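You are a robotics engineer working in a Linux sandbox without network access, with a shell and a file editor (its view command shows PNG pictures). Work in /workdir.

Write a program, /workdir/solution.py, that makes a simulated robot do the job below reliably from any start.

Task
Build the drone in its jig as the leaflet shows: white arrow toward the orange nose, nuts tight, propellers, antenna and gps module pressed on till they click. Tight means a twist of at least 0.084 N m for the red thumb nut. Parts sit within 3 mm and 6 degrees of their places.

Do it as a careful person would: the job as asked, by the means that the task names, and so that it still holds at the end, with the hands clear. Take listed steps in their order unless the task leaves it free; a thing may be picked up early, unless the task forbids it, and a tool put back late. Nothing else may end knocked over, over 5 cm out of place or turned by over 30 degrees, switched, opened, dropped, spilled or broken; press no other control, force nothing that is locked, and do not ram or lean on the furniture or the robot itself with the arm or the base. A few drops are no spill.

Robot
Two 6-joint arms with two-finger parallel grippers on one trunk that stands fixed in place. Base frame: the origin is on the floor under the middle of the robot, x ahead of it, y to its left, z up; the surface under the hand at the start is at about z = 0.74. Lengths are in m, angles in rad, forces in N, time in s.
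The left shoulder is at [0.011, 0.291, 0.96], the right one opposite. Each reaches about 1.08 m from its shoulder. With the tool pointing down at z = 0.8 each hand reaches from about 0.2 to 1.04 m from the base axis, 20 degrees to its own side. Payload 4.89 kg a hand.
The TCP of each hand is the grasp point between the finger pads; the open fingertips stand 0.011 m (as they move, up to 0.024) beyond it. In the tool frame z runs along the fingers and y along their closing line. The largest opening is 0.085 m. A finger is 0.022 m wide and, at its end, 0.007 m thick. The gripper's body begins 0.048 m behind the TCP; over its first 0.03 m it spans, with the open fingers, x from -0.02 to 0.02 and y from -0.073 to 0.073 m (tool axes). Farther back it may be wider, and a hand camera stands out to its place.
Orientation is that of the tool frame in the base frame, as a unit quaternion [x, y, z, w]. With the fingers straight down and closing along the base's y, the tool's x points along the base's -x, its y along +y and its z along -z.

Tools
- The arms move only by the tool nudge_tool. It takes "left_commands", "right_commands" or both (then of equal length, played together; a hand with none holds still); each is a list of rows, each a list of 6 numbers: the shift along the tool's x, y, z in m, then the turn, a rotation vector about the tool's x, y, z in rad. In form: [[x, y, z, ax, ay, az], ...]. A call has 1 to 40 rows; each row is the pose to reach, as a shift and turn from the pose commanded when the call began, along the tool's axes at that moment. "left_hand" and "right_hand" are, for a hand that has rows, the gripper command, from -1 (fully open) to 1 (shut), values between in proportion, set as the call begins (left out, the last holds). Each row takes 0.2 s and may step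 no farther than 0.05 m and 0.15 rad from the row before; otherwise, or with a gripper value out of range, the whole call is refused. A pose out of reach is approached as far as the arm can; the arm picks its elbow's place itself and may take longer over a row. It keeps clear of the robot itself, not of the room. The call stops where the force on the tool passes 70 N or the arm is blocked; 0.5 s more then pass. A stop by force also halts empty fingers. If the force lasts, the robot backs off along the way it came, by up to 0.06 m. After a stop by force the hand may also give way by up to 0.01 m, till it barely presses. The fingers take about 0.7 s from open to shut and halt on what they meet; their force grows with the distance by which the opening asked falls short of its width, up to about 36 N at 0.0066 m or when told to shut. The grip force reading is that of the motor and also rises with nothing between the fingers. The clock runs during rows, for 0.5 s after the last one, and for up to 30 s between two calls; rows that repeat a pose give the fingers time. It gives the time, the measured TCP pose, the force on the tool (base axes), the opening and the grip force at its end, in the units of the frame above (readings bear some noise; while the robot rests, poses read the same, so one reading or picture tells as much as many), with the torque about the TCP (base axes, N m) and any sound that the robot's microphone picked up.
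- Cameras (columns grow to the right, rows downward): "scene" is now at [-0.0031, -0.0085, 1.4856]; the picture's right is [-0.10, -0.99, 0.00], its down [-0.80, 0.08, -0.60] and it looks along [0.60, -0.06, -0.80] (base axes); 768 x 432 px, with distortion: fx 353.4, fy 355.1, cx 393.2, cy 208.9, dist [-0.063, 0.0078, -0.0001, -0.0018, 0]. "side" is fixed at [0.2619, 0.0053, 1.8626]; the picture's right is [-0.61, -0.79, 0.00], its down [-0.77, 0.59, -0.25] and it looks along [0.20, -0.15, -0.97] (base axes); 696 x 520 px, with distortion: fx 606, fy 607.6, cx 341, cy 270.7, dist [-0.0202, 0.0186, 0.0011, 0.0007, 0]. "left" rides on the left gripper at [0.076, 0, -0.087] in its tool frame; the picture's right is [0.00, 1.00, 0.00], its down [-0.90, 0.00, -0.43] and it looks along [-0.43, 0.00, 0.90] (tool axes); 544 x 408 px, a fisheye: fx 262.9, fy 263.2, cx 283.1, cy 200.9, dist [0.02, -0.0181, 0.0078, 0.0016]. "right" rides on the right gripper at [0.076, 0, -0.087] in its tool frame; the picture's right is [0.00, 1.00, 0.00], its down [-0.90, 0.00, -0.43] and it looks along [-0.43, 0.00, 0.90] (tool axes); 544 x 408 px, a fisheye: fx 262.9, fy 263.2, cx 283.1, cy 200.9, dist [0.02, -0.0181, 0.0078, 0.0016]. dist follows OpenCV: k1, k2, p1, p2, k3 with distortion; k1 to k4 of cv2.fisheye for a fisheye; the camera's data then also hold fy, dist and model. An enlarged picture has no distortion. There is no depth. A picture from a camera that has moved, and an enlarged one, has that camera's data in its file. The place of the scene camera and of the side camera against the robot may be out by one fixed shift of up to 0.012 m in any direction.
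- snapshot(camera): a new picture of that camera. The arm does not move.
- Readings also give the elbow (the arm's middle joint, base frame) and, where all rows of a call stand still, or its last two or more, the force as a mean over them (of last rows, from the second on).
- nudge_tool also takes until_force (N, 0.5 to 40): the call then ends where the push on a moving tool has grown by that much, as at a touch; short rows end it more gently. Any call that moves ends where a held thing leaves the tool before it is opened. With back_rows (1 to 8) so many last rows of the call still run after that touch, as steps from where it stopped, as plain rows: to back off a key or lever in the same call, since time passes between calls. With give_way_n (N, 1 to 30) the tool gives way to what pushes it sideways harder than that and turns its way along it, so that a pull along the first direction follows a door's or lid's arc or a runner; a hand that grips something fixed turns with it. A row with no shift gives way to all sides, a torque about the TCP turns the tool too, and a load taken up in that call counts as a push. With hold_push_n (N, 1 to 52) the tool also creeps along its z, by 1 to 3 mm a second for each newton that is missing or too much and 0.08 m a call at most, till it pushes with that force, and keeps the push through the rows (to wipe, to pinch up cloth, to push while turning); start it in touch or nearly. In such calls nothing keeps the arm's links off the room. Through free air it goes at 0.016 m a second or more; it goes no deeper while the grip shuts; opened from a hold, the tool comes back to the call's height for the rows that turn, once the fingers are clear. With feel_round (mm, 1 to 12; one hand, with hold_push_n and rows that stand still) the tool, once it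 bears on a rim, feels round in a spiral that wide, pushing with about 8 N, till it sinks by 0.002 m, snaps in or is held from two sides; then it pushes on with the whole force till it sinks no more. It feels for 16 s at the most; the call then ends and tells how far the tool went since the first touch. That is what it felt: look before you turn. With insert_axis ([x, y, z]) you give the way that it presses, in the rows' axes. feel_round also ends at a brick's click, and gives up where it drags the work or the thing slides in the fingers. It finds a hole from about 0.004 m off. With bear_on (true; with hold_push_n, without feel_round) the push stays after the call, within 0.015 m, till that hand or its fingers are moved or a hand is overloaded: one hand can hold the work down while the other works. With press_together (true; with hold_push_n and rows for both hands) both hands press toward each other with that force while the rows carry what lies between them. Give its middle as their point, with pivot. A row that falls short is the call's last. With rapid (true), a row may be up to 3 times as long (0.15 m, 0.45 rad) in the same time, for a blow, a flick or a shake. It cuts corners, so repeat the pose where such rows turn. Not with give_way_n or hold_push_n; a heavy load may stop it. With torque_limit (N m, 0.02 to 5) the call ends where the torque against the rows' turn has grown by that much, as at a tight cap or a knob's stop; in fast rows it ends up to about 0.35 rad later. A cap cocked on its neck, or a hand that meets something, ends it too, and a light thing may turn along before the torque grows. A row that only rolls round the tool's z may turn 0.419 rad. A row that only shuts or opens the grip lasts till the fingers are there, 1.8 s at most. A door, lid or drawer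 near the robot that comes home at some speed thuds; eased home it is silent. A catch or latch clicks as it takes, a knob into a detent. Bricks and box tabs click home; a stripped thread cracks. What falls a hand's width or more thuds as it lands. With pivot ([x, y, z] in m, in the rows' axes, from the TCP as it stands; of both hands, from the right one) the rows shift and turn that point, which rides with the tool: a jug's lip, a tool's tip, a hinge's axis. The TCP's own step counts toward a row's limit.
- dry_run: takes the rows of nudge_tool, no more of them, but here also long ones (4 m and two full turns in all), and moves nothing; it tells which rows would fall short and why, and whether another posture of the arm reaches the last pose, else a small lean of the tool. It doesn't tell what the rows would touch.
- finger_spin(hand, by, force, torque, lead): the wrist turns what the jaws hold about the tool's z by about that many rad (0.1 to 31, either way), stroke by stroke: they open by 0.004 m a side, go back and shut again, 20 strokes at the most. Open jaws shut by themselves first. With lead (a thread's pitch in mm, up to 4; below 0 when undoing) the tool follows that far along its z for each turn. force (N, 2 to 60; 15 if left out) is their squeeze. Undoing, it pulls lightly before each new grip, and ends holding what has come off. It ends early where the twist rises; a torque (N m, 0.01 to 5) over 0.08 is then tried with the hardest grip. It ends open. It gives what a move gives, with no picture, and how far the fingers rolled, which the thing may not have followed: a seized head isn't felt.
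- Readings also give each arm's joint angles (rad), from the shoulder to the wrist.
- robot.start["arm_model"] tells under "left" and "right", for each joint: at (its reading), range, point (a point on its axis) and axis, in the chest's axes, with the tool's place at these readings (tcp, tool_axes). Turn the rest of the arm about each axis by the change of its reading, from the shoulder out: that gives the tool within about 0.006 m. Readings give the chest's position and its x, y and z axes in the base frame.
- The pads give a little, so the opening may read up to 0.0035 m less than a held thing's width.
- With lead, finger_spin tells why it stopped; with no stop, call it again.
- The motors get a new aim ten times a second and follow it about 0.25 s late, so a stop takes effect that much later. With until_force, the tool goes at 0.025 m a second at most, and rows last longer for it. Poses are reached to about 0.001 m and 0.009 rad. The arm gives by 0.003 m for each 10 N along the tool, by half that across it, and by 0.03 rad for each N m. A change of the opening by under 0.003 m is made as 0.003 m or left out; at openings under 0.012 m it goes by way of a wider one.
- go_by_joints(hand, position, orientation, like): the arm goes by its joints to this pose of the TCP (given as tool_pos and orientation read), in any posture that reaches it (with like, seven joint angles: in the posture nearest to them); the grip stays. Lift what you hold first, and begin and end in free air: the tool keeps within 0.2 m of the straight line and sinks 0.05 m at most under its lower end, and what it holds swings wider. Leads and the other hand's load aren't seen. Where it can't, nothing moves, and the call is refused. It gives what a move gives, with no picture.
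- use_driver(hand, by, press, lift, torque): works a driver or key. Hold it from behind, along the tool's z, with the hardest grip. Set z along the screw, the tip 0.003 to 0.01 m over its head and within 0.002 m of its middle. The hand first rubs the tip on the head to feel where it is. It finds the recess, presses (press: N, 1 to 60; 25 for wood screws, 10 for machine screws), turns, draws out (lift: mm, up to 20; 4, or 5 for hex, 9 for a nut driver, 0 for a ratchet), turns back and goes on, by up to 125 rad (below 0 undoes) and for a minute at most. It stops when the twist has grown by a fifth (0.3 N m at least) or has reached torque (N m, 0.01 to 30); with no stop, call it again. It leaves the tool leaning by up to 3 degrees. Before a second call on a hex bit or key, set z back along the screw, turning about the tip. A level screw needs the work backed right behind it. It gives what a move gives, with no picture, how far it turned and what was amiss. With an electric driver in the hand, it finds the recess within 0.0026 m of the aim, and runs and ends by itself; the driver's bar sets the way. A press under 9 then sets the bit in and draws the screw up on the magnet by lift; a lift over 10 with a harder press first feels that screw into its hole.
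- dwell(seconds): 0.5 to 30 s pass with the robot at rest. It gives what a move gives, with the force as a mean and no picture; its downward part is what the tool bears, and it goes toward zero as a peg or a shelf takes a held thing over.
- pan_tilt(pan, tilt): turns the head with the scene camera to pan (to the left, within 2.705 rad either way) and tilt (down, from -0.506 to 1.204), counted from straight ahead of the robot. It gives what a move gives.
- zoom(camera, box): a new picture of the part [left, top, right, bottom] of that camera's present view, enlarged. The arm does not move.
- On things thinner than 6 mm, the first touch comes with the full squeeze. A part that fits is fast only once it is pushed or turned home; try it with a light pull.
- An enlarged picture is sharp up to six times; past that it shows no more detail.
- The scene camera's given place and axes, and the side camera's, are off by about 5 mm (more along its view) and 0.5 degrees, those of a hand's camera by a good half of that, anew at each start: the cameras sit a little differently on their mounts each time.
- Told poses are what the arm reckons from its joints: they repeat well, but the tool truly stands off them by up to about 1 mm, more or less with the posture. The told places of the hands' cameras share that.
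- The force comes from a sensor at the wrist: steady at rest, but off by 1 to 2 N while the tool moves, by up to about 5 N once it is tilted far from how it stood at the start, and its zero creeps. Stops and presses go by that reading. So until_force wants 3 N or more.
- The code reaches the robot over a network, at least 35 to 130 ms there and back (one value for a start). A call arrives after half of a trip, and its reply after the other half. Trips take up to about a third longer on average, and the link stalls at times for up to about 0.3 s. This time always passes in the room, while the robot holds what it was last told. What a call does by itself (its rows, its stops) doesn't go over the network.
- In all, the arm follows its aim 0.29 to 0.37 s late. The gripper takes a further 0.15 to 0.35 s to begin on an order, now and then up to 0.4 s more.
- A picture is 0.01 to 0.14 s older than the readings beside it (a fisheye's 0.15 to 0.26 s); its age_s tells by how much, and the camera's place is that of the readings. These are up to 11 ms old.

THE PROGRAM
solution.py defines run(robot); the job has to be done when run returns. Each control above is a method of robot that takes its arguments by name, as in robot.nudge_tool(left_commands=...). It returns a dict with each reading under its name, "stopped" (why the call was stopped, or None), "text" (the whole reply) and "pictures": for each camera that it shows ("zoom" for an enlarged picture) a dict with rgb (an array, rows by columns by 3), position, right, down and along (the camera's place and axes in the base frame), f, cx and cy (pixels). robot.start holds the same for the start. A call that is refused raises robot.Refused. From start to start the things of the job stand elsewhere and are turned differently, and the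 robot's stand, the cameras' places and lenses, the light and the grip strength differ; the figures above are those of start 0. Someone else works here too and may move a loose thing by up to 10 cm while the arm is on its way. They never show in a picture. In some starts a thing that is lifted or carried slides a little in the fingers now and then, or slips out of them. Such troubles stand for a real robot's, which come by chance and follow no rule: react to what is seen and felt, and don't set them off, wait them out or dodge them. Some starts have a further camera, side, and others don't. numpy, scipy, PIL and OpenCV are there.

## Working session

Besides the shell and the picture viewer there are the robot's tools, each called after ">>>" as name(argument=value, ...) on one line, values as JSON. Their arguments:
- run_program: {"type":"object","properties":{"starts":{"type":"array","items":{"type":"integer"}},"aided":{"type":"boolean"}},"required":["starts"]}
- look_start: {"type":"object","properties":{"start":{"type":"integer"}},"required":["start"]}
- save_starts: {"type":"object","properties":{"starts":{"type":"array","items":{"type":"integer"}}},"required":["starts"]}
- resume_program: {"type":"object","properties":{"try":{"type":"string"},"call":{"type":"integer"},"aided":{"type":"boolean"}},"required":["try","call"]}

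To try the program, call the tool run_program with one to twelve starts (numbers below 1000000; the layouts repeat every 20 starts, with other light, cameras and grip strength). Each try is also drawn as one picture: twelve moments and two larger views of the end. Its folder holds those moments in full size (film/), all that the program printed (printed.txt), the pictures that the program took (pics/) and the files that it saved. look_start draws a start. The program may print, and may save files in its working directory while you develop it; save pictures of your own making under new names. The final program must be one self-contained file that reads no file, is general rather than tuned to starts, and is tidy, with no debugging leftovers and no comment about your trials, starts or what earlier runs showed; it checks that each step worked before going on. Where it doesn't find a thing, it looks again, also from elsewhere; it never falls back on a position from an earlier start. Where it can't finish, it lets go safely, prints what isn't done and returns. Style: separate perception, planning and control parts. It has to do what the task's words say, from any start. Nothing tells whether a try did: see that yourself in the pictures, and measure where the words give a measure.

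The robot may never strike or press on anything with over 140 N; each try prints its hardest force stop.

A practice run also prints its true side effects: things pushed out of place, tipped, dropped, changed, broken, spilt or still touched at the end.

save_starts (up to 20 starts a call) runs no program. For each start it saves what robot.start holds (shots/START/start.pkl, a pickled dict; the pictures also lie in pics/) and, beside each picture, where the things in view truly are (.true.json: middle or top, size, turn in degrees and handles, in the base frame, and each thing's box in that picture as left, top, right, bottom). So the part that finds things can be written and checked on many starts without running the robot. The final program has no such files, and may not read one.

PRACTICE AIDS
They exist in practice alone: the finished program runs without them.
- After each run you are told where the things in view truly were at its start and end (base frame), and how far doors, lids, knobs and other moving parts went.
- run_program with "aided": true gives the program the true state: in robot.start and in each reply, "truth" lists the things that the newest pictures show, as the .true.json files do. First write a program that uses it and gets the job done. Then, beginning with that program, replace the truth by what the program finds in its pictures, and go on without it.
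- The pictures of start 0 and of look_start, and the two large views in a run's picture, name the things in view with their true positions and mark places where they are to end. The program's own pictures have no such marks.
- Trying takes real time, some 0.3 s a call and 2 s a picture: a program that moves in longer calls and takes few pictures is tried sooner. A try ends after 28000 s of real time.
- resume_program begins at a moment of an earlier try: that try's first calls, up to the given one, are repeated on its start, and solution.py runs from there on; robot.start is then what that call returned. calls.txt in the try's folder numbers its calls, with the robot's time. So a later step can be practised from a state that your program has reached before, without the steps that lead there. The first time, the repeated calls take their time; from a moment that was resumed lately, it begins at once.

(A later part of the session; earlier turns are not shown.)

```bash
cd /workdir && wc -l src/*.py && ls runs | tail -30
```

```text
   134 src/a_geometry.py
   414 src/b_kit.py
   632 src/c_perception.py
   300 src/d_planning.py
   189 src/e_control.py
   391 src/f_job.py
   141 src/z_debug.py
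  2201 total
015_start4
015_start5
015_start6
015_start7
015_start8
015_start9
016_start1
016_start19
016_start8
016_start9
017_start1
017_start10
017_start11
017_start19
017_start2
017_start3
017_start4
017_start5
017_start7
017_start8
018_start20
018_start26
018_start29
018_start32
018_start33
018_start34
018_start35
018_start36
018_start37
018_start38
```

```bash
cd /workdir && cat src/a_geometry.py src/b_kit.py
```

```text
"""Builds the four-inch drone in its jig, step by step as the leaflet shows.

Lengths are in mm and poses are 4 x 4 matrices; only the Hand and the cameras convert to the
robot's units.  The parts of the program: geometry, the kit's shapes, perception, planning,
control, and the assembly steps that tie them together.
"""
import itertools
from collections import Counter
from copy import copy
from dataclasses import dataclass, replace
from functools import cached_property, lru_cache

import cv2
import numpy as np
from scipy.optimize import least_squares
from scipy.spatial.distance import cdist
from scipy.spatial.transform import Rotation


# ======================================================================================
# Geometry
# ======================================================================================

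def pose(position=(0, 0, 0), turn=(0, 0, 0)):
    """The pose with this position and this rotation vector."""
    matrix = np.eye(4)
    matrix[:3, :3] = cv2.Rodrigues(np.asarray(turn, float))[0]
    matrix[:3, 3] = position
    return matrix


def shift(x=0.0, y=0.0, z=0.0):
    return pose((x, y, z))


def spin(angle):
    return pose(turn=(0, 0, angle))


def pitch(angle):
    return pose(turn=(0, angle, 0))


def twist(vector):
    return pose(vector[:3], vector[3:6])


def untwist(matrix):
    return np.r_[matrix[:3, 3], Rotation.from_matrix(matrix[:3, :3]).as_rotvec()]


def inverse(matrix):
    result = np.eye(4)
    result[:3, :3] = matrix[:3, :3].T
    result[:3, 3] = -matrix[:3, :3].T @ matrix[:3, 3]
    return result


def apply(matrix, points):
    return np.asarray(points, float) @ matrix[:3, :3].T + matrix[:3, 3]


def heading(matrix):
    """Direction of a pose's x axis, seen from above."""
    return float(np.arctan2(matrix[1, 0], matrix[0, 0]))


def tilt(matrix):
    """Angle by which a part's z axis is off the upward direction."""
    return float(np.arccos(np.clip(matrix[2, 2], -1, 1)))


def lean(matrix):
    """Angle by which a tool's z axis is off the downward direction."""
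    return np.pi - tilt(matrix)


def angle_between(a, b):
    return float(np.arccos(np.clip((np.sum(a[:3, :3] * b[:3, :3]) - 1) / 2, -1, 1)))


def turned_like(matrix, other):
    """A pose, turned about its z axis to come closest to the other."""
    (xx, xy), (yx, yy) = (matrix[:3, :3].T @ other[:3, :3])[:2, :2]
    return matrix @ spin(np.arctan2(yx - xy, xx + yy))


def wrap(angle, period=2 * np.pi):
    return (angle + period / 2) % period - period / 2


def apart(a, b):
    """Distance of two poses or points, seen from above."""
    a, b = (np.asarray(v)[:2, 3] if np.ndim(v) == 2 else np.asarray(v)[:2] for v in (a, b))
    return float(np.hypot(*(a - b)))


def circle(x, y, radius, count=16, phase=0.0):
    angles = phase + np.arange(count) * 2 * np.pi / count
    return np.c_[x + radius * np.cos(angles), y + radius * np.sin(angles)]


def rectangle(x0, x1, y0, y1):
    return np.array([[x0, y0], [x1, y0], [x1, y1], [x0, y1]], float)


def turned(points, angle):
    c, s = np.cos(angle), np.sin(angle)
    return np.asarray(points, float) @ np.array([[c, s], [-s, c]])


def at_height(points, z):
    points = np.atleast_2d(np.asarray(points, float))
    return np.c_[points, np.zeros(len(points)) + z]


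def inside(outline, points):
    """Which points of the plane lie inside a polygon."""
    a, b = outline, np.roll(outline, -1, axis=0)
    x, y = points[:, :1], points[:, 1:2]
    spans = (a[:, 1] > y) != (b[:, 1] > y)
    slope = (b[:, 0] - a[:, 0]) / np.where(a[:, 1] == b[:, 1], 1, b[:, 1] - a[:, 1])
    return (spans & (x < a[:, 0] + (y - a[:, 1]) * slope)).sum(axis=1) % 2 == 1


def crosses(outline, starts, ends):
    """Which segments of the plane touch a polygon."""
    a, edge = outline, np.roll(outline, -1, axis=0) - outline
    way, gap = (ends - starts)[:, None], a - starts[:, None]
    det = way[..., 0] * edge[:, 1] - way[..., 1] * edge[:, 0]
    det = np.where(np.abs(det) < 1e-9, 1e-9, det)
    s = (gap[..., 0] * edge[:, 1] - gap[..., 1] * edge[:, 0]) / det
    t = (gap[..., 0] * way[..., 1] - gap[..., 1] * way[..., 0]) / det
    return ((s >= 0) & (s <= 1) & (t >= 0) & (t <= 1)).any(axis=1) | inside(outline, starts)


# ======================================================================================
# The kit: shapes of the parts and their places as the leaflet shows them
# ======================================================================================

TABLE_Z = 740.0
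MAT_Z = 750.0
BOLT, PIN = 31.82, 15.18            # half the spacing of the outer bolts and the inner pins
BOLT_TOP, PIN_TOP = 55.4, 41.5      # over the mat
CORNERS = [(1, 1), (-1, 1), (-1, -1), (1, -1)]
BOLT_TIPS = [(sx * half, sy * half, top) for half, top in ((BOLT, BOLT_TOP), (PIN, PIN_TOP)) for sx, sy in CORNERS]
MOTOR_X = 62.45                     # from an arm's outer hole to its motor
SOCKET_X = 18.9                     # from the tail mount's sleeves to its antenna socket
QUARTERS = [k * np.pi / 2 for k in range(4)]
ALL_ROUND = [k * np.pi / 12 for k in range(24)]
MAX_OPENING = 85.0
LEANS = (0.0, 0.15, -0.15, 0.3, -0.3)       # of the hand, to reach far or to pass something
STEEP = (0.55, -1.0)                        # the most that the hand can lean close to the mat


@dataclass
class Solid:
    """A convex upright prism; with a bottom and a top for each corner, a warped sheet."""
    outline: np.ndarray
    bottom: float
    top: float
    colour: str

    @cached_property
    def corners(self):
        return np.vstack([at_height(self.outline, self.bottom), at_height(self.outline, self.top)])


def tip_length(opening):
    """How far the fingertips stand beyond the TCP."""
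    return float(np.interp(opening, [0, 17, 30, 42, 64, 85], [24.1, 24.2, 23.6, 22.2, 17.9, 10.8]))


def gripper_solids(opening):
    """The fingers and the gripper's body, in tool axes."""
    tip, y = tip_length(opening), opening / 2
    solids = [Solid(rectangle(-22, 22, -opening / 2 - 35, opening / 2 + 35), -95, -48, None)]
    for s in (-1, 1):
        solids += [Solid(rectangle(-11.3, 11.3, y, y + 8) * [1, s], tip - 20, tip, None),
                   Solid(rectangle(-11.3, 11.3, y, y + 13) * [1, s], tip - 38, tip - 20, None),
                   Solid(rectangle(-15, 15, y + 0.5, y + 22) * [1, s], tip - 52, tip - 38, None),
                   Solid(rectangle(-20, 20, min(y + 0.5, 7 + y / 2), y + 40) * [1, s], -50, tip - 48, None)]
    return solids


def tool_down(position, side):
    """Fingers straight down at position, with the camera standing toward side."""
    return shift(*position) @ spin(side) @ pose(turn=(np.pi, 0, 0))


@dataclass
class Grip:
    """A way to take a part."""
    tool: np.ndarray    # in the part's axes
    width: float
    cost: float
    lift: float         # how much higher the fingers may stay if something is in the way
    mounts: bool = True     # whether the part can be mounted in this grip, or only be put aside


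def grips(tips, width, sides, leans=LEANS, cost=0.0, lift=2.0, rise=0.0):
    """Grips with the middle between the fingertips at tips; leaning fingers rise to spare their corners."""
    return [Grip(shift(*tips) @ tool_down((0, 0, rise * abs(np.sin(angle))), side) @ pitch(-angle)
                 @ shift(z=-tip_length(width)), width, cost + 9 * abs(angle), lift + 4 * abs(angle))
            for side in sides for angle in leans]


def pinches(middle, width, sides, cost=0.0):
    """Grips from all round, also by the pads' edges, for a part that has fallen over or into a corner."""
    return [Grip(shift(*middle) @ tool_down((0, 0, 0), side) @ pitch(-angle) @ shift(x, 0, 4 - tip_length(width)), width,
                 cost + 3 + abs(x) / 2 + 9 * abs(angle) + 25 * abs(angle - np.clip(angle, *sorted(STEEP))), 3, False)
            for side in sides for angle in np.arange(-12, 13) / 4 for x in (0, -8, 8)]


class Shape:
    """A part's solids (for colour and cover) and its sharp edges (for measuring)."""

    def __init__(self, name, key, count=1, symmetry=1, rest=0.0, topples=False):
        self.name, self.count, self.symmetry = name, count, symmetry
        self.topples = topples                                      # whether a light knock lays it on its side
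        self.rest = rest                                            # usual height over the mat
        self.key_colour, self.key_point, self.key_radius = key      # its most telling patch
        self.solids, self.grips = [], []
        self.leans = [0.0]                                          # usual pitches at rest
        self.points, self.tangents, self.rods = np.zeros((0, 3)), np.zeros((0, 3)), np.zeros((0, 7))

    def solid(self, outline, bottom, top, colour):
        self.solids.append(Solid(np.asarray(outline, float), bottom, top, colour))

    def edge(self, points, tangents):
        self.points = np.vstack([self.points, points])
        self.tangents = np.vstack([self.tangents, tangents])

    def ring(self, x, y, z, radius):
        around = circle(0, 0, 1, int(np.clip(5 * radius, 12, 36)))
        self.edge(at_height([x, y] + radius * around, z), at_height(turned(around, np.pi / 2), 0))

    def path(self, corners, z, closed=False):
        corners = at_height(corners, z)
        for a, b in zip(corners, np.roll(corners, -1, axis=0) if closed else corners[1:]):
            length = np.linalg.norm(b - a)
            count = max(2, int(length / 2.5))
            share = (np.arange(count)[:, None] + 0.5) / count
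            self.edge(a + share * (b - a), np.tile((b - a) / length, (count, 1)))

    def rod(self, start, end, radius):
        """The two sides of a cylinder, wherever it is seen from."""
        way = np.subtract(end, start)
        length = np.linalg.norm(way)
        self.rods = np.vstack([self.rods, [np.r_[point, way / length, s * radius] for s in (-1, 1)
                                           for point in np.linspace(start, end, max(3, int(length / 2)))]])

    def post(self, x, y, bottom, top, radius):
        self.rod((x, y, bottom), (x, y, top), radius)

    def edges(self, eye):
        """Edge points and their directions as seen from eye (in the part's axes)."""
        middles, axes, radius = self.rods[:, :3], self.rods[:, 3:6], self.rods[:, 6:]
        across = np.cross(axes, eye - middles)
        distance = np.linalg.norm(across, axis=1, keepdims=True) + 1e-9
        sine, across = np.minimum(np.abs(radius) / distance, 1), across / distance
        sides = middles + radius * np.sqrt(1 - sine ** 2) * across + np.abs(radius) * sine * np.cross(across, axes)
        return np.vstack([self.points, sides]), np.vstack([self.tangents, axes])

    @cached_property
    def corners(self):
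        return np.vstack([solid.corners for solid in self.solids])

    @cached_property
    def middle(self):
        return (self.corners.min(axis=0) + self.corners.max(axis=0)) / 2

    @cached_property
    def stubby(self):
        """Whether its edges lie too close together to show a slight tilt."""
        return np.ptp(np.vstack([self.points, self.rods[:, :3]]), axis=0).max() < 20


def add_star(shape, bottom, top, colour):
    """The outline that the three plates share: a square with four diagonal tabs."""
    half, tab, reach, bevel = 22.85, 8.0, 53.4, 5.2
    end = np.array([(reach - bevel, -tab), (reach, bevel - tab), (reach, tab - bevel), (reach - bevel, tab)])
    notch = half - tab * np.sqrt(2)
    quarter = np.vstack([[half, notch], turned(end, np.pi / 4), [notch, half]])
    shape.path(np.vstack([turned(quarter, a) for a in QUARTERS]), top, closed=True)
    shape.solid(rectangle(-half, half, -half, half), bottom, top, colour)
    for angle in (np.pi / 4, -np.pi / 4):
        shape.solid(turned(np.vstack([end, -end]), angle), bottom, top, colour)


def make_frame():
    shape = Shape("base plate", ("orange", (33, 0, 13), 10))
    add_star(shape, 10, 13, "grey")
    nose = [(22.85, -11), (33.8, -11), (46.7, 0), (33.8, 11), (22.85, 11)]
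    shape.solid(nose, 10, 13, "orange")
    shape.path(nose, 13)
    for sx, sy in CORNERS:
        shape.solid(circle(sx * BOLT, sy * BOLT, 1.9, 8), 13, BOLT_TOP - 1, None)
        shape.solid(circle(sx * PIN, sy * PIN, 1.5, 8), 13, PIN_TOP - 1, None)
        shape.post(sx * BOLT, sy * BOLT, 20, BOLT_TOP - 12, 1.87)
        shape.post(sx * BOLT, sy * BOLT, BOLT_TOP - 9, BOLT_TOP - 2, 1.98)
        shape.post(sx * PIN, sy * PIN, 19, PIN_TOP - 3, 1.5)
    return shape


def make_arm():
    """Origin: the underside of the outer hole; x runs to the motor."""
    shape = Shape("motor arm", ("purple", (MOTOR_X, 0, 16), 11), count=4, rest=13, topples=True)
    side = np.array([(-34.9, 0), (-27.5, 6.92), (44.5, 6.92), (54.4, 12.9), (68.4, 12.9), (76.35, 5.94)])
    other = side[::-1] * [1, -1]
    clip = rectangle(12.7, 17.7, -3.5, 3.5)
    shape.solid(circle(MOTOR_X, 0, 8.2), -13, 0, "grey")
    shape.solid(np.vstack([side[:3], other[3:5]]), 0, 5, "grey")
    shape.solid(np.vstack([side[2:], other[:4]]), 0, 5, "grey")
    shape.solid(clip, 5, 6.75, "white")
    shape.solid(circle(MOTOR_X, 0, 11.7), 8.3, 19, "purple")
    shape.solid(circle(MOTOR_X, 0, 2.5, 8), 19, 28.5, None)
    for z in (0, 5):
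        shape.path(np.vstack([side, other[:-1]]), z, closed=True)
    shape.path(clip, 6.75, closed=True)
    shape.ring(0, 0, 5, 2.57)
    shape.ring(-23.52, 0, 5, 2.1)
    shape.post(MOTOR_X, 0, 9.5, 17.5, 11.7)
    shape.post(MOTOR_X, 0, 21.5, 26.5, 2.48)
    for z, radius in ((8.3, 11.7), (18.66, 11.7), (19.64, 9.44), (20.77, 5.48), (29, 1.59)):
        shape.ring(MOTOR_X, 0, z, radius)
    shape.leans = [0.0, -0.14, -0.3]
    for x, width, cost in ((31, 13.8, 0), (20, 13.8, 1), (8, 13.8, 2), (61.4, 25.8, 4), (-12, 13.8, 8)):
        for toward, extra in ((np.pi, 0), (0, 8)):
            shape.grips += grips((x, 0, -3), width, [toward], cost=cost + extra, lift=4)
    for z in (15.5, 18):
        shape.grips += pinches((MOTOR_X, 0, z), 23.4, ALL_ROUND[::3])
    shape.grips += pinches((31, 0, 2.5), 13.8, (0, np.pi))
    return shape


def make_plate(name, key, colour):
    shape = Shape(name, key, symmetry=4, rest=9)
    add_star(shape, 0, 2.5, colour)
    for sx, sy in CORNERS:
        shape.ring(sx * BOLT, sy * BOLT, 2.5, 2.55)
    shape.grips = grips((0, 0, -4.5), 45.7, QUARTERS, lift=3)
    for angle in ALL_ROUND[3::6]:
        shape.grips += pinches((*turned((42, 0), angle), 1), 16, (angle, angle + np.pi), cost=4)
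    return shape


def make_clamp():
    shape = make_plate("clamp plate", ("silver", (0, 0, 2.5), 22), "silver")
    for sx, sy in CORNERS:
        shape.ring(sx * PIN, sy * PIN, 2.5, 2.03)
    return shape


def make_top():
    shape = make_plate("top plate", ("yellow", (0, 0, 7), 16), "grey")
    for angle in QUARTERS:
        shape.solid(turned(rectangle(12.7, 15.8, -15.8, 15.8), angle), 2.5, 6, "yellow")
    shape.path(rectangle(-15.8, 15.8, -15.8, 15.8), 7, closed=True)
    shape.path(rectangle(-12.72, 12.72, -12.72, 12.72), 6, closed=True)
    return shape


def add_grommets(shape):
    for sx, sy in CORNERS:
        shape.solid(circle(sx * PIN, sy * PIN, 3.36, 12), 5, 9, "white")
        shape.solid(circle(sx * PIN, sy * PIN, 1.9, 8), 8.9, 9, None)
        for z, radius in itertools.product((0, 9), (1.94, 3.36)):
            shape.ring(sx * PIN, sy * PIN, z, radius)


def make_speed_controller():
    shape = Shape("speed controller", ("blue", (0, 0, 6), 20))
    half = 20.85
    shape.solid(np.vstack([turned([(half, -18), (half, 18)], a) for a in QUARTERS]), 3.5, 5.1, "blue")
    shape.solid(rectangle(-10.5, 10.5, -20.5, 20.5), 5.1, 7.5, "blue")
    shape.solid(rectangle(-28.5, -21.5, -8, 8), 2.5, 7.5, "yellow")
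    for angle in QUARTERS:
        shape.path(turned([(half, -17), (half, 17)], angle), 5.1)
    for y in range(-8, 9, 4):
        shape.path(rectangle(16.8, 20, y - 1.4, y + 1.4), 5.15, closed=True)
    add_grommets(shape)
    shape.grips = grips((0, 0, 1.2), 2 * half, (0, np.pi), lift=1) + pinches((0, 0, 5), 2 * half, (0, np.pi))
    return shape


def make_flight_controller():
    shape = Shape("flight controller", ("green", (0, 0, 5), 18))
    half = 18.85
    arrow = [(-2, -2.55), (7.9, -2.55), (7.9, -7.05), (17.5, 0), (7.9, 7.05), (7.9, 2.55), (-2, 2.55)]
    chip, socket = rectangle(-15.9, -5.9, -5, 5), rectangle(-6, 6, 12.9, 18.8)
    shape.solid(rectangle(-half, half, -half, half), 3.3, 4.9, "green")
    shape.solid(arrow[2:5], 4.9, 5.1, "white")
    shape.solid(rectangle(-2, 7.9, -2.55, 2.55), 4.9, 5.1, "white")
    shape.solid(chip, 4.9, 6.1, "grey")
    shape.solid(socket, 4.9, 8, "white")
    shape.solid(rectangle(-4.2, 4.2, -18.8, -12.2), 4.9, 8, "silver")
    for angle in QUARTERS:
        shape.path(turned([(half, -12), (half, 12)], angle), 4.9)
    for outline, z in ((arrow, 5.2), (chip, 6.1), (socket, 8)):
        shape.path(outline, z, closed=True)
    add_grommets(shape)
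    shape.grips = grips((0, 0, 1.2), 2 * half, QUARTERS, lift=1) + pinches((0, 0, 5), 2 * half, QUARTERS)
    return shape


def make_bracket(name, colour, width):
    """Camera pod and tail mount: two sleeves, with the origin between them, carry a block on webs."""
    shape = Shape(name, (colour, (18, 0, 22), 12))
    for s in (-1, 1):
        shape.solid(np.array([(8, 11), (12, 12.5), (4.5, 29.5), (1.2, 27.5)]) * [1, s], 0, 20, colour)
        shape.solid(circle(0, s * BOLT, 5.16, 12), 0, 24, colour)
        for z, radius in itertools.product((0, 24), (2.45, 5.16)):
            shape.ring(0, s * BOLT, z, radius)
        shape.post(0, s * BOLT, 3, 22, 5.16)
    for side, cost in ((np.pi, 0), (0, 3)):
        for angle in LEANS:
            shape.grips += grips((25 + 10 * abs(angle), 0, 8), width, [side], [angle], cost, lift=4, rise=4)
    for z in (6, 16):
        shape.grips += pinches((26, 0, z), width, (0, np.pi))
    for s in (-1, 1):
        shape.grips += pinches((0, s * (BOLT + 7), 14), 10.3, (np.pi / 2, -np.pi / 2), cost=8)
    return shape


def make_pod():
    shape = make_bracket("camera pod", "orange", 25.8)
    shape.solid(rectangle(8.5, 28.3, -12.4, 12.4), 1.0, 23.3, "orange")
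    shape.solid(rectangle(28.3, 31.3, -6.3, 6.3), 9, 20.5, None)
    for z in (2.6, 21.85):
        for x in (10, 26.8):
            shape.rod((x, -9, z), (x, 9, z), 2)
        for y in (-10.87, 10.87):
            shape.rod((13, y, z), (25, y, z), 2)
    lens, around = shift(33.37, 0, 15.23) @ pitch(np.pi / 2 - 0.31), circle(0, 0, 1, 30)
    shape.edge(apply(lens, at_height(6.88 * around, 0)), at_height(turned(around, np.pi / 2), 0) @ lens[:3, :3].T)
    return shape


def make_tail():
    shape = make_bracket("tail mount", "teal", 23.8)
    shape.solid(rectangle(8, 27.82, -11.92, 11.92), 0, 21.9, "teal")
    shape.ring(SOCKET_X, 0, 21.9, 3.47)
    for x in (8, 27.82):
        shape.path([(x, -8), (x, 8)], 21.9)
    for y in (-11.92, 11.92):
        shape.path([(11, y), (25, y)], 21.9)
    return shape


def make_nut():
    shape = Shape("thumb nut", ("red", (0, 0, 8), 6.5), count=4, symmetry=0, topples=True)
    shape.solid(circle(0, 0, 4, 8), 0, 2.5, "red")
    shape.solid(circle(0, 0, 6.5), 2.5, 11, "red")
    for z, radius in ((11, 2.29), (10.85, 6.55), (2.4, 6.75), (0, 4), (0, 2.29)):
        shape.ring(0, 0, z, radius)
    shape.post(0, 0, 4, 10, 6.88)
    shape.grips = grips((0, 0, 2.5), 13.2, ALL_ROUND, leans=[0.0]) + pinches((0, 0, 8), 13.2, ALL_ROUND)
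    on_its_side = shift(z=5.5) @ pose(turn=(np.pi / 2, 0, 0))
    shape.grips += [replace(grip, tool=on_its_side @ grip.tool, cost=40) for grip in pinches((0, 0, 0), 11, (0, np.pi))]
    return shape


def make_gps():
    shape = Shape("gps module", ("white", (0, 0, 12), 13), symmetry=4)
    body, patch = rectangle(-12.4, 12.4, -12.4, 12.4), rectangle(-9, 9, -9, 9)
    shape.solid(body, 0, 13.4, "white")
    shape.solid(patch, 13.9, 14, "tan")
    for outline, z in ((body, 0.5), (body, 13.4), (patch, 14)):
        shape.path(outline, z, closed=True)
    shape.ring(0, 0, 14.45, 1.12)
    shape.grips = grips((0, 0, 6.5), 25, QUARTERS, lift=1.5, rise=4) + pinches((0, 0, 9), 25, QUARTERS)
    return shape


def make_antenna():
    shape = Shape("antenna", ("red", (0, 0, 59), 8), symmetry=0, topples=True)
    shape.solid(circle(0, 0, 3, 8), 0, 13, None)
    shape.solid(circle(0, 0, 2.48, 8), 13, 48, "grey")
    shape.solid(circle(0, 0, 7.9), 48, 66, "red")
    shape.solid(circle(0, 0, 6), 66, 68, "red")
    shape.post(0, 0, 17, 46, 2.48)
    shape.post(0, 0, 49, 65, 7.9)
    for z, radius in ((48, 7.9), (66, 7.9), (68, 6)):
        shape.ring(0, 0, z, radius)
    shape.grips = grips((0, 0, 49), 15.8, ALL_ROUND, LEANS + STEEP, rise=4) + pinches((0, 0, 57), 15.8, ALL_ROUND)
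    return shape


def make_propeller(colour, handedness):
    shape = Shape(f"{colour} propeller", (colour, (0, 0, 9), 28), count=2, symmetry=3)
    along = (8.5, 13, 19, 26, 34, 42, 47, 50)
    rims = [(np.c_[along, handedness * np.array(across)], np.array(z)) for across, z in (
        ((3.55, 4.66, 5.75, 6.0, 5.3, 3.85, 2.33, 0.55), (6.1, 7.05, 7.55, 7.3, 6.75, 6.13, 5.7, 5.25)),
        ((-2.9, -4.36, -5.85, -6.1, -5.6, -4.75, -3.76, -2.57), (2.6, 1.9, 1.4, 1.75, 2.5, 3.33, 3.9, 4.35)))]
    blade, heights = (np.concatenate([upper, lower[::-1]]) for upper, lower in zip(*rims))
    shape.grips = grips((0, 0, 8.5), 14.9, ALL_ROUND, LEANS[:3], lift=1, rise=8) + pinches((0, 0, 13), 14.9, ALL_ROUND)
    for angle in ALL_ROUND[::8]:
        shape.solid(turned(blade * (1, 0.6), angle), 3.8, 5.2, colour)
        shape.solid(turned(blade, angle), heights, heights, colour)
        for rim, z in rims:
            shape.path(turned(rim, angle), z)
        shape.grips += pinches((*turned((27, 0), angle), 4.5), 12.2, (angle, angle + np.pi), cost=8)
    shape.solid(circle(0, 0, 7.46), 0, 15.2, colour)
    shape.solid(circle(0, 0, 3.44, 12), 16.4, 16.5, None)
    shape.post(0, 0, 8, 14.5, 7.46)
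    for z, radius in ((16.5, 3.44), (15.2, 7.46), (10.8, 7.46), (0, 7.46)):
        shape.ring(0, 0, z, radius)
    return shape


FRAME, ARM, CLAMP, TOP = make_frame(), make_arm(), make_clamp(), make_top()
SPEED, FLIGHT, POD, TAIL = make_speed_controller(), make_flight_controller(), make_pod(), make_tail()
NUT, GPS, ANTENNA = make_nut(), make_gps(), make_antenna()
PINK, YELLOW = make_propeller("pink", 1), make_propeller("yellow", -1)
PARTS = [ARM, TOP, CLAMP, SPEED, FLIGHT, POD, TAIL, ANTENNA, NUT, GPS, PINK, YELLOW]


@dataclass(eq=False)
class Place:
    """Where a part goes: its seat in the axes of the part that carries it."""
    shape: Shape
    carrier: "Place"
    seat: np.ndarray
    depth: float                # how far above its seat the part meets its bolt, shaft or socket
    fastening: str = "rest"     # rest, screw or click
    proud: float = 2.0          # how far above its seat the part may stop before it is fastened
    item: "Item" = None


def leaflet(base):
    """The leaflet's steps after the first; the places of one step may be filled in any order."""
    def on_bolts(shape, z, x=0.0, y=0.0, angle=0.0, top=BOLT_TOP):
        return Place(shape, base, shift(x, y, z) @ spin(angle), top - z)

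    arms = [on_bolts(ARM, 13, sx * BOLT, sy * BOLT, np.arctan2(sy, sx)) for sx, sy in CORNERS]
    tail, top = on_bolts(TAIL, 20.5, -BOLT, angle=np.pi), on_bolts(TOP, 44.5)
    return [arms,
            [on_bolts(CLAMP, 18)],
            [on_bolts(SPEED, 20.5, top=PIN_TOP)],
            [on_bolts(FLIGHT, 29.5, top=PIN_TOP)],
            [on_bolts(POD, 20.5, BOLT), tail],
            [top],
            [replace(on_bolts(NUT, 47, sx * BOLT, sy * BOLT), fastening="screw", proud=6.4) for sx, sy in CORNERS],
            [Place(GPS, top, shift(z=2.5), 4.5, "click", 2.3)],
            [Place(ANTENNA, tail, shift(SOCKET_X, 0, 7.5), 14.4, "click", 4.8)],
            [Place(shape, arm, shift(MOTOR_X, 0, 20.8), 8.2, "click", 4.1)
             for shape, arm in zip([PINK, YELLOW, PINK, YELLOW], arms)]]
```

```bash
cd /workdir && sed -n 1,330p src/c_perception.py
```

```text
# ======================================================================================
# Perception
# ======================================================================================

LEAST_LIKENESS, GOOD_LIKENESS = 0.25, 0.6
SWAY = (0.25, 0.001)    # how far a camera's place and direction may be off from one picture to the next
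MAT_TINT = np.array([0.69, 0.86, 1.0], np.float32)
HUES = {        # middle and half width of the hue in degrees, least and greatest saturation
    "red": (0, 13, 0.30, 2), "orange": (24, 11, 0.50, 2), "tan": (29, 14, 0.22, 0.62),
    "yellow": (55, 14, 0.45, 2), "green": (132, 30, 0.20, 2), "teal": (177, 14, 0.30, 2),
    "blue": (226, 18, 0.43, 2), "purple": (274, 26, 0.18, 2), "pink": (331, 15, 0.25, 2),
    "mat": (205, 16, 0.15, 0.47), "wood": (36, 14, 0.14, 0.62),
}


def ramp(value, middle, width):
    return np.clip((value - middle) / width + 0.5, 0, 1)


class View:
    """One picture with its camera, and the gripper that stands in front of it."""

    def __init__(self, picture, mount, tool, opening, bias=(0, 0, 0)):
        self.rgb = np.asarray(picture["rgb"])
        self.size = np.array(self.rgb.shape[1::-1])
        self.focal = np.array([picture["f"], picture.get("fy", picture["f"])])
        self.centre = np.array([picture["cx"], picture["cy"]])
        self.fisheye = picture["dist"] if picture.get("model") == "fisheye" else None
        self.told = shift(*1000 * np.asarray(picture["position"]) + bias)
        axes = np.array([picture["right"], picture["down"], picture["along"]]).T
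        self.told[:3, :3] = Rotation.from_matrix(axes).as_matrix()
        self.mount = mount
        self.tool, self.gripper = tool, gripper_solids(opening)
        self.cache = {}

    @property
    def pose(self):
        return self.told @ self.mount

    @property
    def eye(self):
        return self.pose[:3, 3]

    def lens(self, local):
        """Pixels of points in the camera's axes."""
        if self.fisheye is None:
            return local[:, :2] / np.maximum(local[:, 2:], 1) * self.focal + self.centre
        off_axis = np.maximum(np.hypot(local[:, 0], local[:, 1]), 1e-9)
        angle = np.arctan2(off_axis, local[:, 2])
        angle = angle * np.polyval(np.r_[self.fisheye[::-1], 1], np.minimum(angle, 1.3) ** 2)
        return local[:, :2] * (angle / off_axis)[:, None] * self.focal + self.centre

    def project(self, points):
        return self.lens(apply(inverse(self.pose), np.atleast_2d(points)))

    def ray(self, pixel):
        return self.pose[:3, :3] @ np.r_[(pixel - self.centre) / self.focal, 1]

    def on_level(self, pixel, z):
        ray = self.ray(pixel)
        return self.eye + ray * (z - self.eye[2]) / ray[2]

    def depth(self, point):
        return apply(inverse(self.pose), point)[2]

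    def covers(self, pixels, margin=2):
        return ((pixels >= margin) & (pixels <= self.size - 1 - margin)).all(axis=1)

    def cached(self, key, make):
        if key not in self.cache:
            self.cache[key] = make()
        return self.cache[key]

    def lab(self):
        return self.cached("lab", lambda: cv2.GaussianBlur(
            cv2.cvtColor(self.rgb.astype(np.float32) / 255, cv2.COLOR_RGB2Lab), (0, 0), 0.9))

    def gain(self):
        """Channel gains that give the mat its true tint and a brightness of one."""
        sample = self.rgb[::6, ::6].astype(np.float32) / 255
        hue, saturation, value = cv2.split(cv2.cvtColor(sample, cv2.COLOR_RGB2HSV))
        mat = (hue > 190) & (hue < 222) & (saturation > 0.18) & (saturation < 0.5) & (value > 0.3)
        if mat.mean() < 0.04:
            return np.full(3, 1.3, np.float32)
        return MAT_TINT / np.median(sample[mat], axis=0)

    def hsv(self, step):
        small = cv2.resize(self.rgb[:self.size[1] // step * step, :self.size[0] // step * step],
                           tuple(self.size // step), interpolation=cv2.INTER_AREA)
        balanced = small.astype(np.float32) / 255 * self.cached("gain", self.gain)
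        return cv2.split(cv2.cvtColor(balanced, cv2.COLOR_RGB2HSV))

    def blind(self, step):
        """Where the gripper hides the scene, in the picture reduced by step."""
        mask = np.zeros(tuple(self.size // step)[::-1], np.uint8)
        for solid in self.gripper:
            fill_hull(mask, (self.project(apply(self.tool, solid.corners)) + 0.5) / step - 0.5, 1)
        return mask > 0

    def colour(self, name, step=1):
        """How much each pixel of the picture, reduced by step, has this colour (0 to 1)."""
        def make():
            hue, saturation, value = self.cached(("hsv", step), lambda: self.hsv(step))
            plain = 1 - ramp(saturation, 0.17, 0.10)
            if name == "grey":
                share = np.maximum(plain * (1 - ramp(value, 0.95, 0.2)), 1 - ramp(value, 0.30, 0.15))
            elif name == "silver":
                share = plain * ramp(value, 0.52, 0.2)
            elif name == "white":
                share = (1 - ramp(saturation, 0.22, 0.14)) * ramp(value, 0.72, 0.3)
            else:
                middle, width, least, most = HUES[name]
                share = ((1 - ramp(np.abs(wrap(hue - middle, 360)), width, 6)) * ramp(value, 0.16, 0.1)
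                         * ramp(saturation, least, 0.12) * (1 - ramp(saturation, most, 0.12)))
            return (share * ~self.cached(("blind", step), lambda: self.blind(step))).astype(np.float32)
        return self.cached((name, step), make)


def fill_hull(image, pixels, value):
    hull = cv2.convexHull(np.round(np.clip(pixels, -4000, 4000) * 8).astype(np.int32))
    cv2.fillConvexPoly(image, hull, value, cv2.LINE_8, 3)


def hidden(points, eye, place, solids):
    """Which points these solids, standing at place, hide from eye."""
    back = inverse(place)
    points, eye = apply(back, points), apply(back, eye)
    way = eye - points
    rise = np.where(np.abs(way[:, 2]) < 1e-6, 1e-6, way[:, 2])
    covered = np.zeros(len(points), bool)
    for solid in (solid for solid in solids if np.max(solid.top - solid.bottom) > 0.3):
        middle = solid.outline.mean(axis=0)
        spokes = solid.outline - middle
        lengths = np.linalg.norm(spokes, axis=1, keepdims=True)
        a, b = (solid.bottom + 0.1 - points[:, 2]) / rise, (solid.top - 0.1 - points[:, 2]) / rise
        enter, leave = np.maximum(np.minimum(a, b), 0.002), np.minimum(np.maximum(a, b), 1)
        starts, ends = (points[:, :2] + way[:, :2] * t[:, None] for t in (enter, leave))
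        near = np.linalg.norm((starts + ends) / 2 - middle, axis=1) < (
            lengths.max() + np.linalg.norm(ends - starts, axis=1) / 2)
        test = np.flatnonzero((leave > enter) & near & ~covered)
        if len(test):
            covered[test] = crosses(middle + spokes * (1 - 0.25 / lengths), starts[test], ends[test])
    return covered


# Rough poses: slide a drawing of the part over the picture's colours.

def slide(view, shape, place, slack):
    """The best likeness of the part within slack of place, at the same height, and that pose."""
    middle = apply(place, shape.key_point)
    depth = view.depth(middle)
    step = max(1, int(round(view.focal[0] / depth / (1.2 if shape.key_radius > 9 else 2.0))))
    scale = view.focal[0] / depth / step
    to_camera = inverse(view.pose) @ place
    outlines = [(view.lens(apply(to_camera, solid.corners)) + 0.5) / step - 0.5 for solid in shape.solids]
    rim, margin = max(2, int(3 * scale)), int(np.ceil(slack * scale))
    corner = np.floor(np.vstack(outlines).min(axis=0)).astype(int) - rim
    size = np.ceil(np.vstack(outlines).max(axis=0)).astype(int) + rim + 1 - corner
    if depth < 40 or size.max() > 600:
        return 0.0, place
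    colours = list(dict.fromkeys(solid.colour for solid in shape.solids))
    drawing = np.zeros(size[::-1], np.uint8)
    layers = list(zip(shape.solids, outlines))
    for solid, outline in layers if inverse(to_camera)[2, 3] > 0 else layers[::-1]:
        fill_hull(drawing, outline - corner, 1 + colours.index(solid.colour))
    unknown = drawing == 1 + (colours + [None]).index(None)
    window = np.array([[1, 0, corner[0] - margin], [0, 1, corner[1] - margin]], float)
    likeness, total = 0.0, 1e-9
    for index, colour in enumerate(colours):
        own = drawing == index + 1
        if colour is None or not own.any():
            continue
        around = (cv2.dilate(own.astype(np.uint8), np.ones((2 * rim + 1,) * 2)) > 0) & ~own & ~unknown
        weight = np.sqrt(own.sum()) * (1.5 if colour == shape.key_colour else 1)
        template = own / own.sum() - 0.8 * around / max(around.sum(), 1)
        patch = cv2.warpAffine(view.colour(colour, step), window, tuple(size + 2 * margin),
                               flags=cv2.INTER_NEAREST | cv2.WARP_INVERSE_MAP)
        likeness = likeness + weight * cv2.matchTemplate(patch, template.astype(np.float32), cv2.TM_CCORR)
        total += weight
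    if np.ndim(likeness) == 0:
        return 0.0, place
    _, best, _, where = cv2.minMaxLoc(likeness)
    pixel = view.project(middle)[0] + (np.array(where) - margin) * step
    return best / total, shift(*(view.on_level(pixel, middle[2]) - middle)) @ place


def turned_about(place, point, turn):
    """The pose turned by a rotation vector (base axes) about a point of the part."""
    pivot = apply(place, point)
    return shift(*pivot) @ pose(turn=turn) @ shift(*-pivot) @ place


def meeting_point(views, points):
    """Where the lines of sight through these points, one for each view, come closest, and by how far they miss it."""
    rays = [point - view.eye for point, view in zip(points, views)]
    across = [np.eye(3) * 1.001 - np.outer(ray, ray) / (ray @ ray) for ray in rays]
    meeting = np.linalg.solve(sum(across), sum(a @ point for a, point in zip(across, points)))
    return meeting, max(np.linalg.norm(a @ (meeting - point)) for a, point in zip(across, points))


def match(views, shape, place, slack):
    """The likeness of a part within slack of place, and its pose; with two views, at the height where both see it."""
    likenesses, places = zip(*(slide(view, shape, place, slack) for view in views))
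    point, miss = meeting_point(views, [apply(other, shape.key_point) for other in places])
    return np.mean(likenesses) - 0.03 * miss, shift(*point - apply(place, shape.key_point)) @ place


def polish(views, shape, likeness, place, free=False):
    """Climb to the best likeness by turning the part; if free, also by tipping it."""
    for angle in (0.1, 0.05, 0.025):
        turns = [place[:3, 2] * angle] if shape.symmetry else []
        turns += [place[:3, axis] * angle * 2 for axis in (0, 1) if free]
        for turn, sign in itertools.product(turns, (1, -1)):
            for _ in range(3):
                tried = match(views, shape, turned_about(place, shape.key_point, sign * turn), 3)
                if tried[0] <= likeness + 0.002:
                    break
                likeness, place = tried
    return likeness, place


def key_patches(view, shape):
    """Middles of the patches that have the part's telling colour and size, the clearest first."""
    z = MAT_Z + shape.rest + shape.key_point[2]
    scale = view.focal[0] / view.depth(view.on_level(view.size / 2, z))
    step = max(1, int(shape.key_radius * scale / 5))
    share, radius = view.colour(shape.key_colour, step), shape.key_radius * scale / step
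    peak = cv2.GaussianBlur(share, (0, 0), 0.7 * radius) - cv2.GaussianBlur(share, (0, 0), 1.8 * radius)
    tops = (peak == cv2.dilate(peak, np.ones((int(radius) * 2 + 1,) * 2))) & (peak > 0.05)
    rows, columns = np.nonzero(tops)
    return [view.on_level((np.array([c, r]) + 0.5) * step - 0.5, z)
            for r, c in sorted(zip(rows, columns), key=lambda rc: -peak[rc])]


@lru_cache(maxsize=None)
def attitudes(shape, most):
    """The ways in which a part may lie, upright or tilted by up to most, with its telling patch at the origin."""
    own = ALL_ROUND[:24 // shape.symmetry] if shape.symmetry else [0.0]
    if most:
        tilted = [pitch(angle) @ spin(turn) for angle in np.arange(1, 9) * np.pi / 8 if angle <= most
                  for turn in own[::1 if len(own) < 12 else 2]]
        turns = [spin(side) @ turn for turn in tilted if np.ptp(apply(turn, shape.corners)[:, 2]) < 90
                 for side in (ALL_ROUND if tilt(turn) < 3 else ALL_ROUND[:2])]
    else:
        turns = [spin(angle) @ pitch(shape.leans[len(shape.leans) // 2]) for angle in own]
    return [turn @ shift(*-np.array(shape.key_point)) for turn in turns]


def lowest(shape, place):
    return apply(place, shape.corners)[:, 2].min()


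def recognise(views, shape, places, most, keep):
    """The likeliest poses near these places, as pairs of likeness and pose; most bounds the tilt."""
    best = []
    for likeness, place in sorted((match(views, shape, place, 0.7 * shape.key_radius) for place in places),
                                  key=lambda tried: -tried[0]):
        if len(best) < keep and all(differ(shape, place, other) > 0.45 for _, other in best):
            best.append((likeness, place))
    best = [polish(views, shape, *tried, free=most > 0) for tried in best]
    eyes = [apply(inverse(place), views[-1].eye) for _, place in best]
    return [tried for tried, eye in zip(best, eyes) if not most or np.arccos(eye[2] / np.linalg.norm(eye)) < most + 0.4]


def differ(shape, place, other):
    """The angle between two poses of a part, as far as its symmetry lets it show."""
    if not shape.symmetry:
        return angle_between(turned_like(place, other), other)
    return min(angle_between(place @ spin(2 * np.pi * k / shape.symmetry), other) for k in range(shape.symmetry))


# Exact poses: draw the part's edges onto the edges in the pictures.

@dataclass
class Fit:
    pose: np.ndarray
    support: float      # share of the visible edge points that lie on an edge of the picture
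    points: int = 0     # how many are visible
    mount: np.ndarray = None


def edge_offsets(view, pixels, normals, scales, reach):
    """For each point, the offsets (mm) and strengths of the clearest edges across it."""
    span = int(2.5 * reach * np.median(scales)) + 3
    offsets = np.arange(-span, span + 0.1, 0.5)
    along = turned(normals, np.pi / 2)[:, None]
    line = (pixels[:, None] + offsets[:, None] * normals[:, None]).astype(np.float32)
    profile = sum(cv2.remap(view.lab(), (line + side * along).astype(np.float32), None, cv2.INTER_LINEAR,
                            borderMode=cv2.BORDER_REPLICATE) for side in (-1.5, 0, 1.5)) / 3
    slope = np.linalg.norm(profile[:, 2:] - profile[:, :-2], axis=2)
    before, here, after = slope[:, :-2], slope[:, 1:-1], slope[:, 2:]
    strength = np.where((here >= before) & (here > after) & (here > 0.8), here, 0)
    exact = offsets[2:-2] + 0.25 * (before - after) / np.minimum(before - 2 * here + after, -1e-6)
    best = np.argsort(-strength, axis=1)[:, :5]
    return (np.take_along_axis(exact, best, 1) / scales[:, None],
            np.minimum(np.take_along_axis(strength, best, 1), 8) ** 2)


def edge_terms(view, shape, place, shown, reach):
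    """Edges found near the part's, and how a change of its pose or the camera's mount moves these."""
    to_camera = inverse(view.pose) @ place
    points, tangents = (a[shown] for a in shape.edges(inverse(to_camera)[:3, 3]))
    local = apply(to_camera, points)
    pixels = view.lens(local)
    along = view.lens(apply(to_camera, points + 0.1 * tangents)) - pixels
    normals = turned(along / np.maximum(np.linalg.norm(along, axis=1, keepdims=True), 1e-9), np.pi / 2)
    offsets, strengths = edge_offsets(view, pixels, normals, view.focal[0] / local[:, 2], reach)
    pull = np.c_[normals, -(normals * local[:, :2]).sum(axis=1) / local[:, 2]]
    own = pull @ to_camera[:3, :3]
    return offsets, strengths, np.c_[own, np.cross(points - shape.middle, own), -pull, -np.cross(local, pull)]


def visible_edges(view, shape, place, others):
    points, tangents = shape.edges(apply(inverse(place), view.eye))
    points = apply(place, points)
    sight = points - view.eye
    end_on = np.abs((tangents @ place[:3, :3].T * sight).sum(axis=1)) > 0.97 * np.linalg.norm(sight, axis=1)
    shown = view.covers(view.project(points)) & ~end_on
    for where, solids in [(place, shape.solids), (view.tool, view.gripper), *others]:
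        shown[shown] = ~hidden(points[shown], view.eye, where, solids)
    return shown


def edge_pixels(view, shape, place, others=()):
    points = shape.edges(apply(inverse(place), view.eye))[0]
    return view.project(apply(place, points[visible_edges(view, shape, place, others)]))
```

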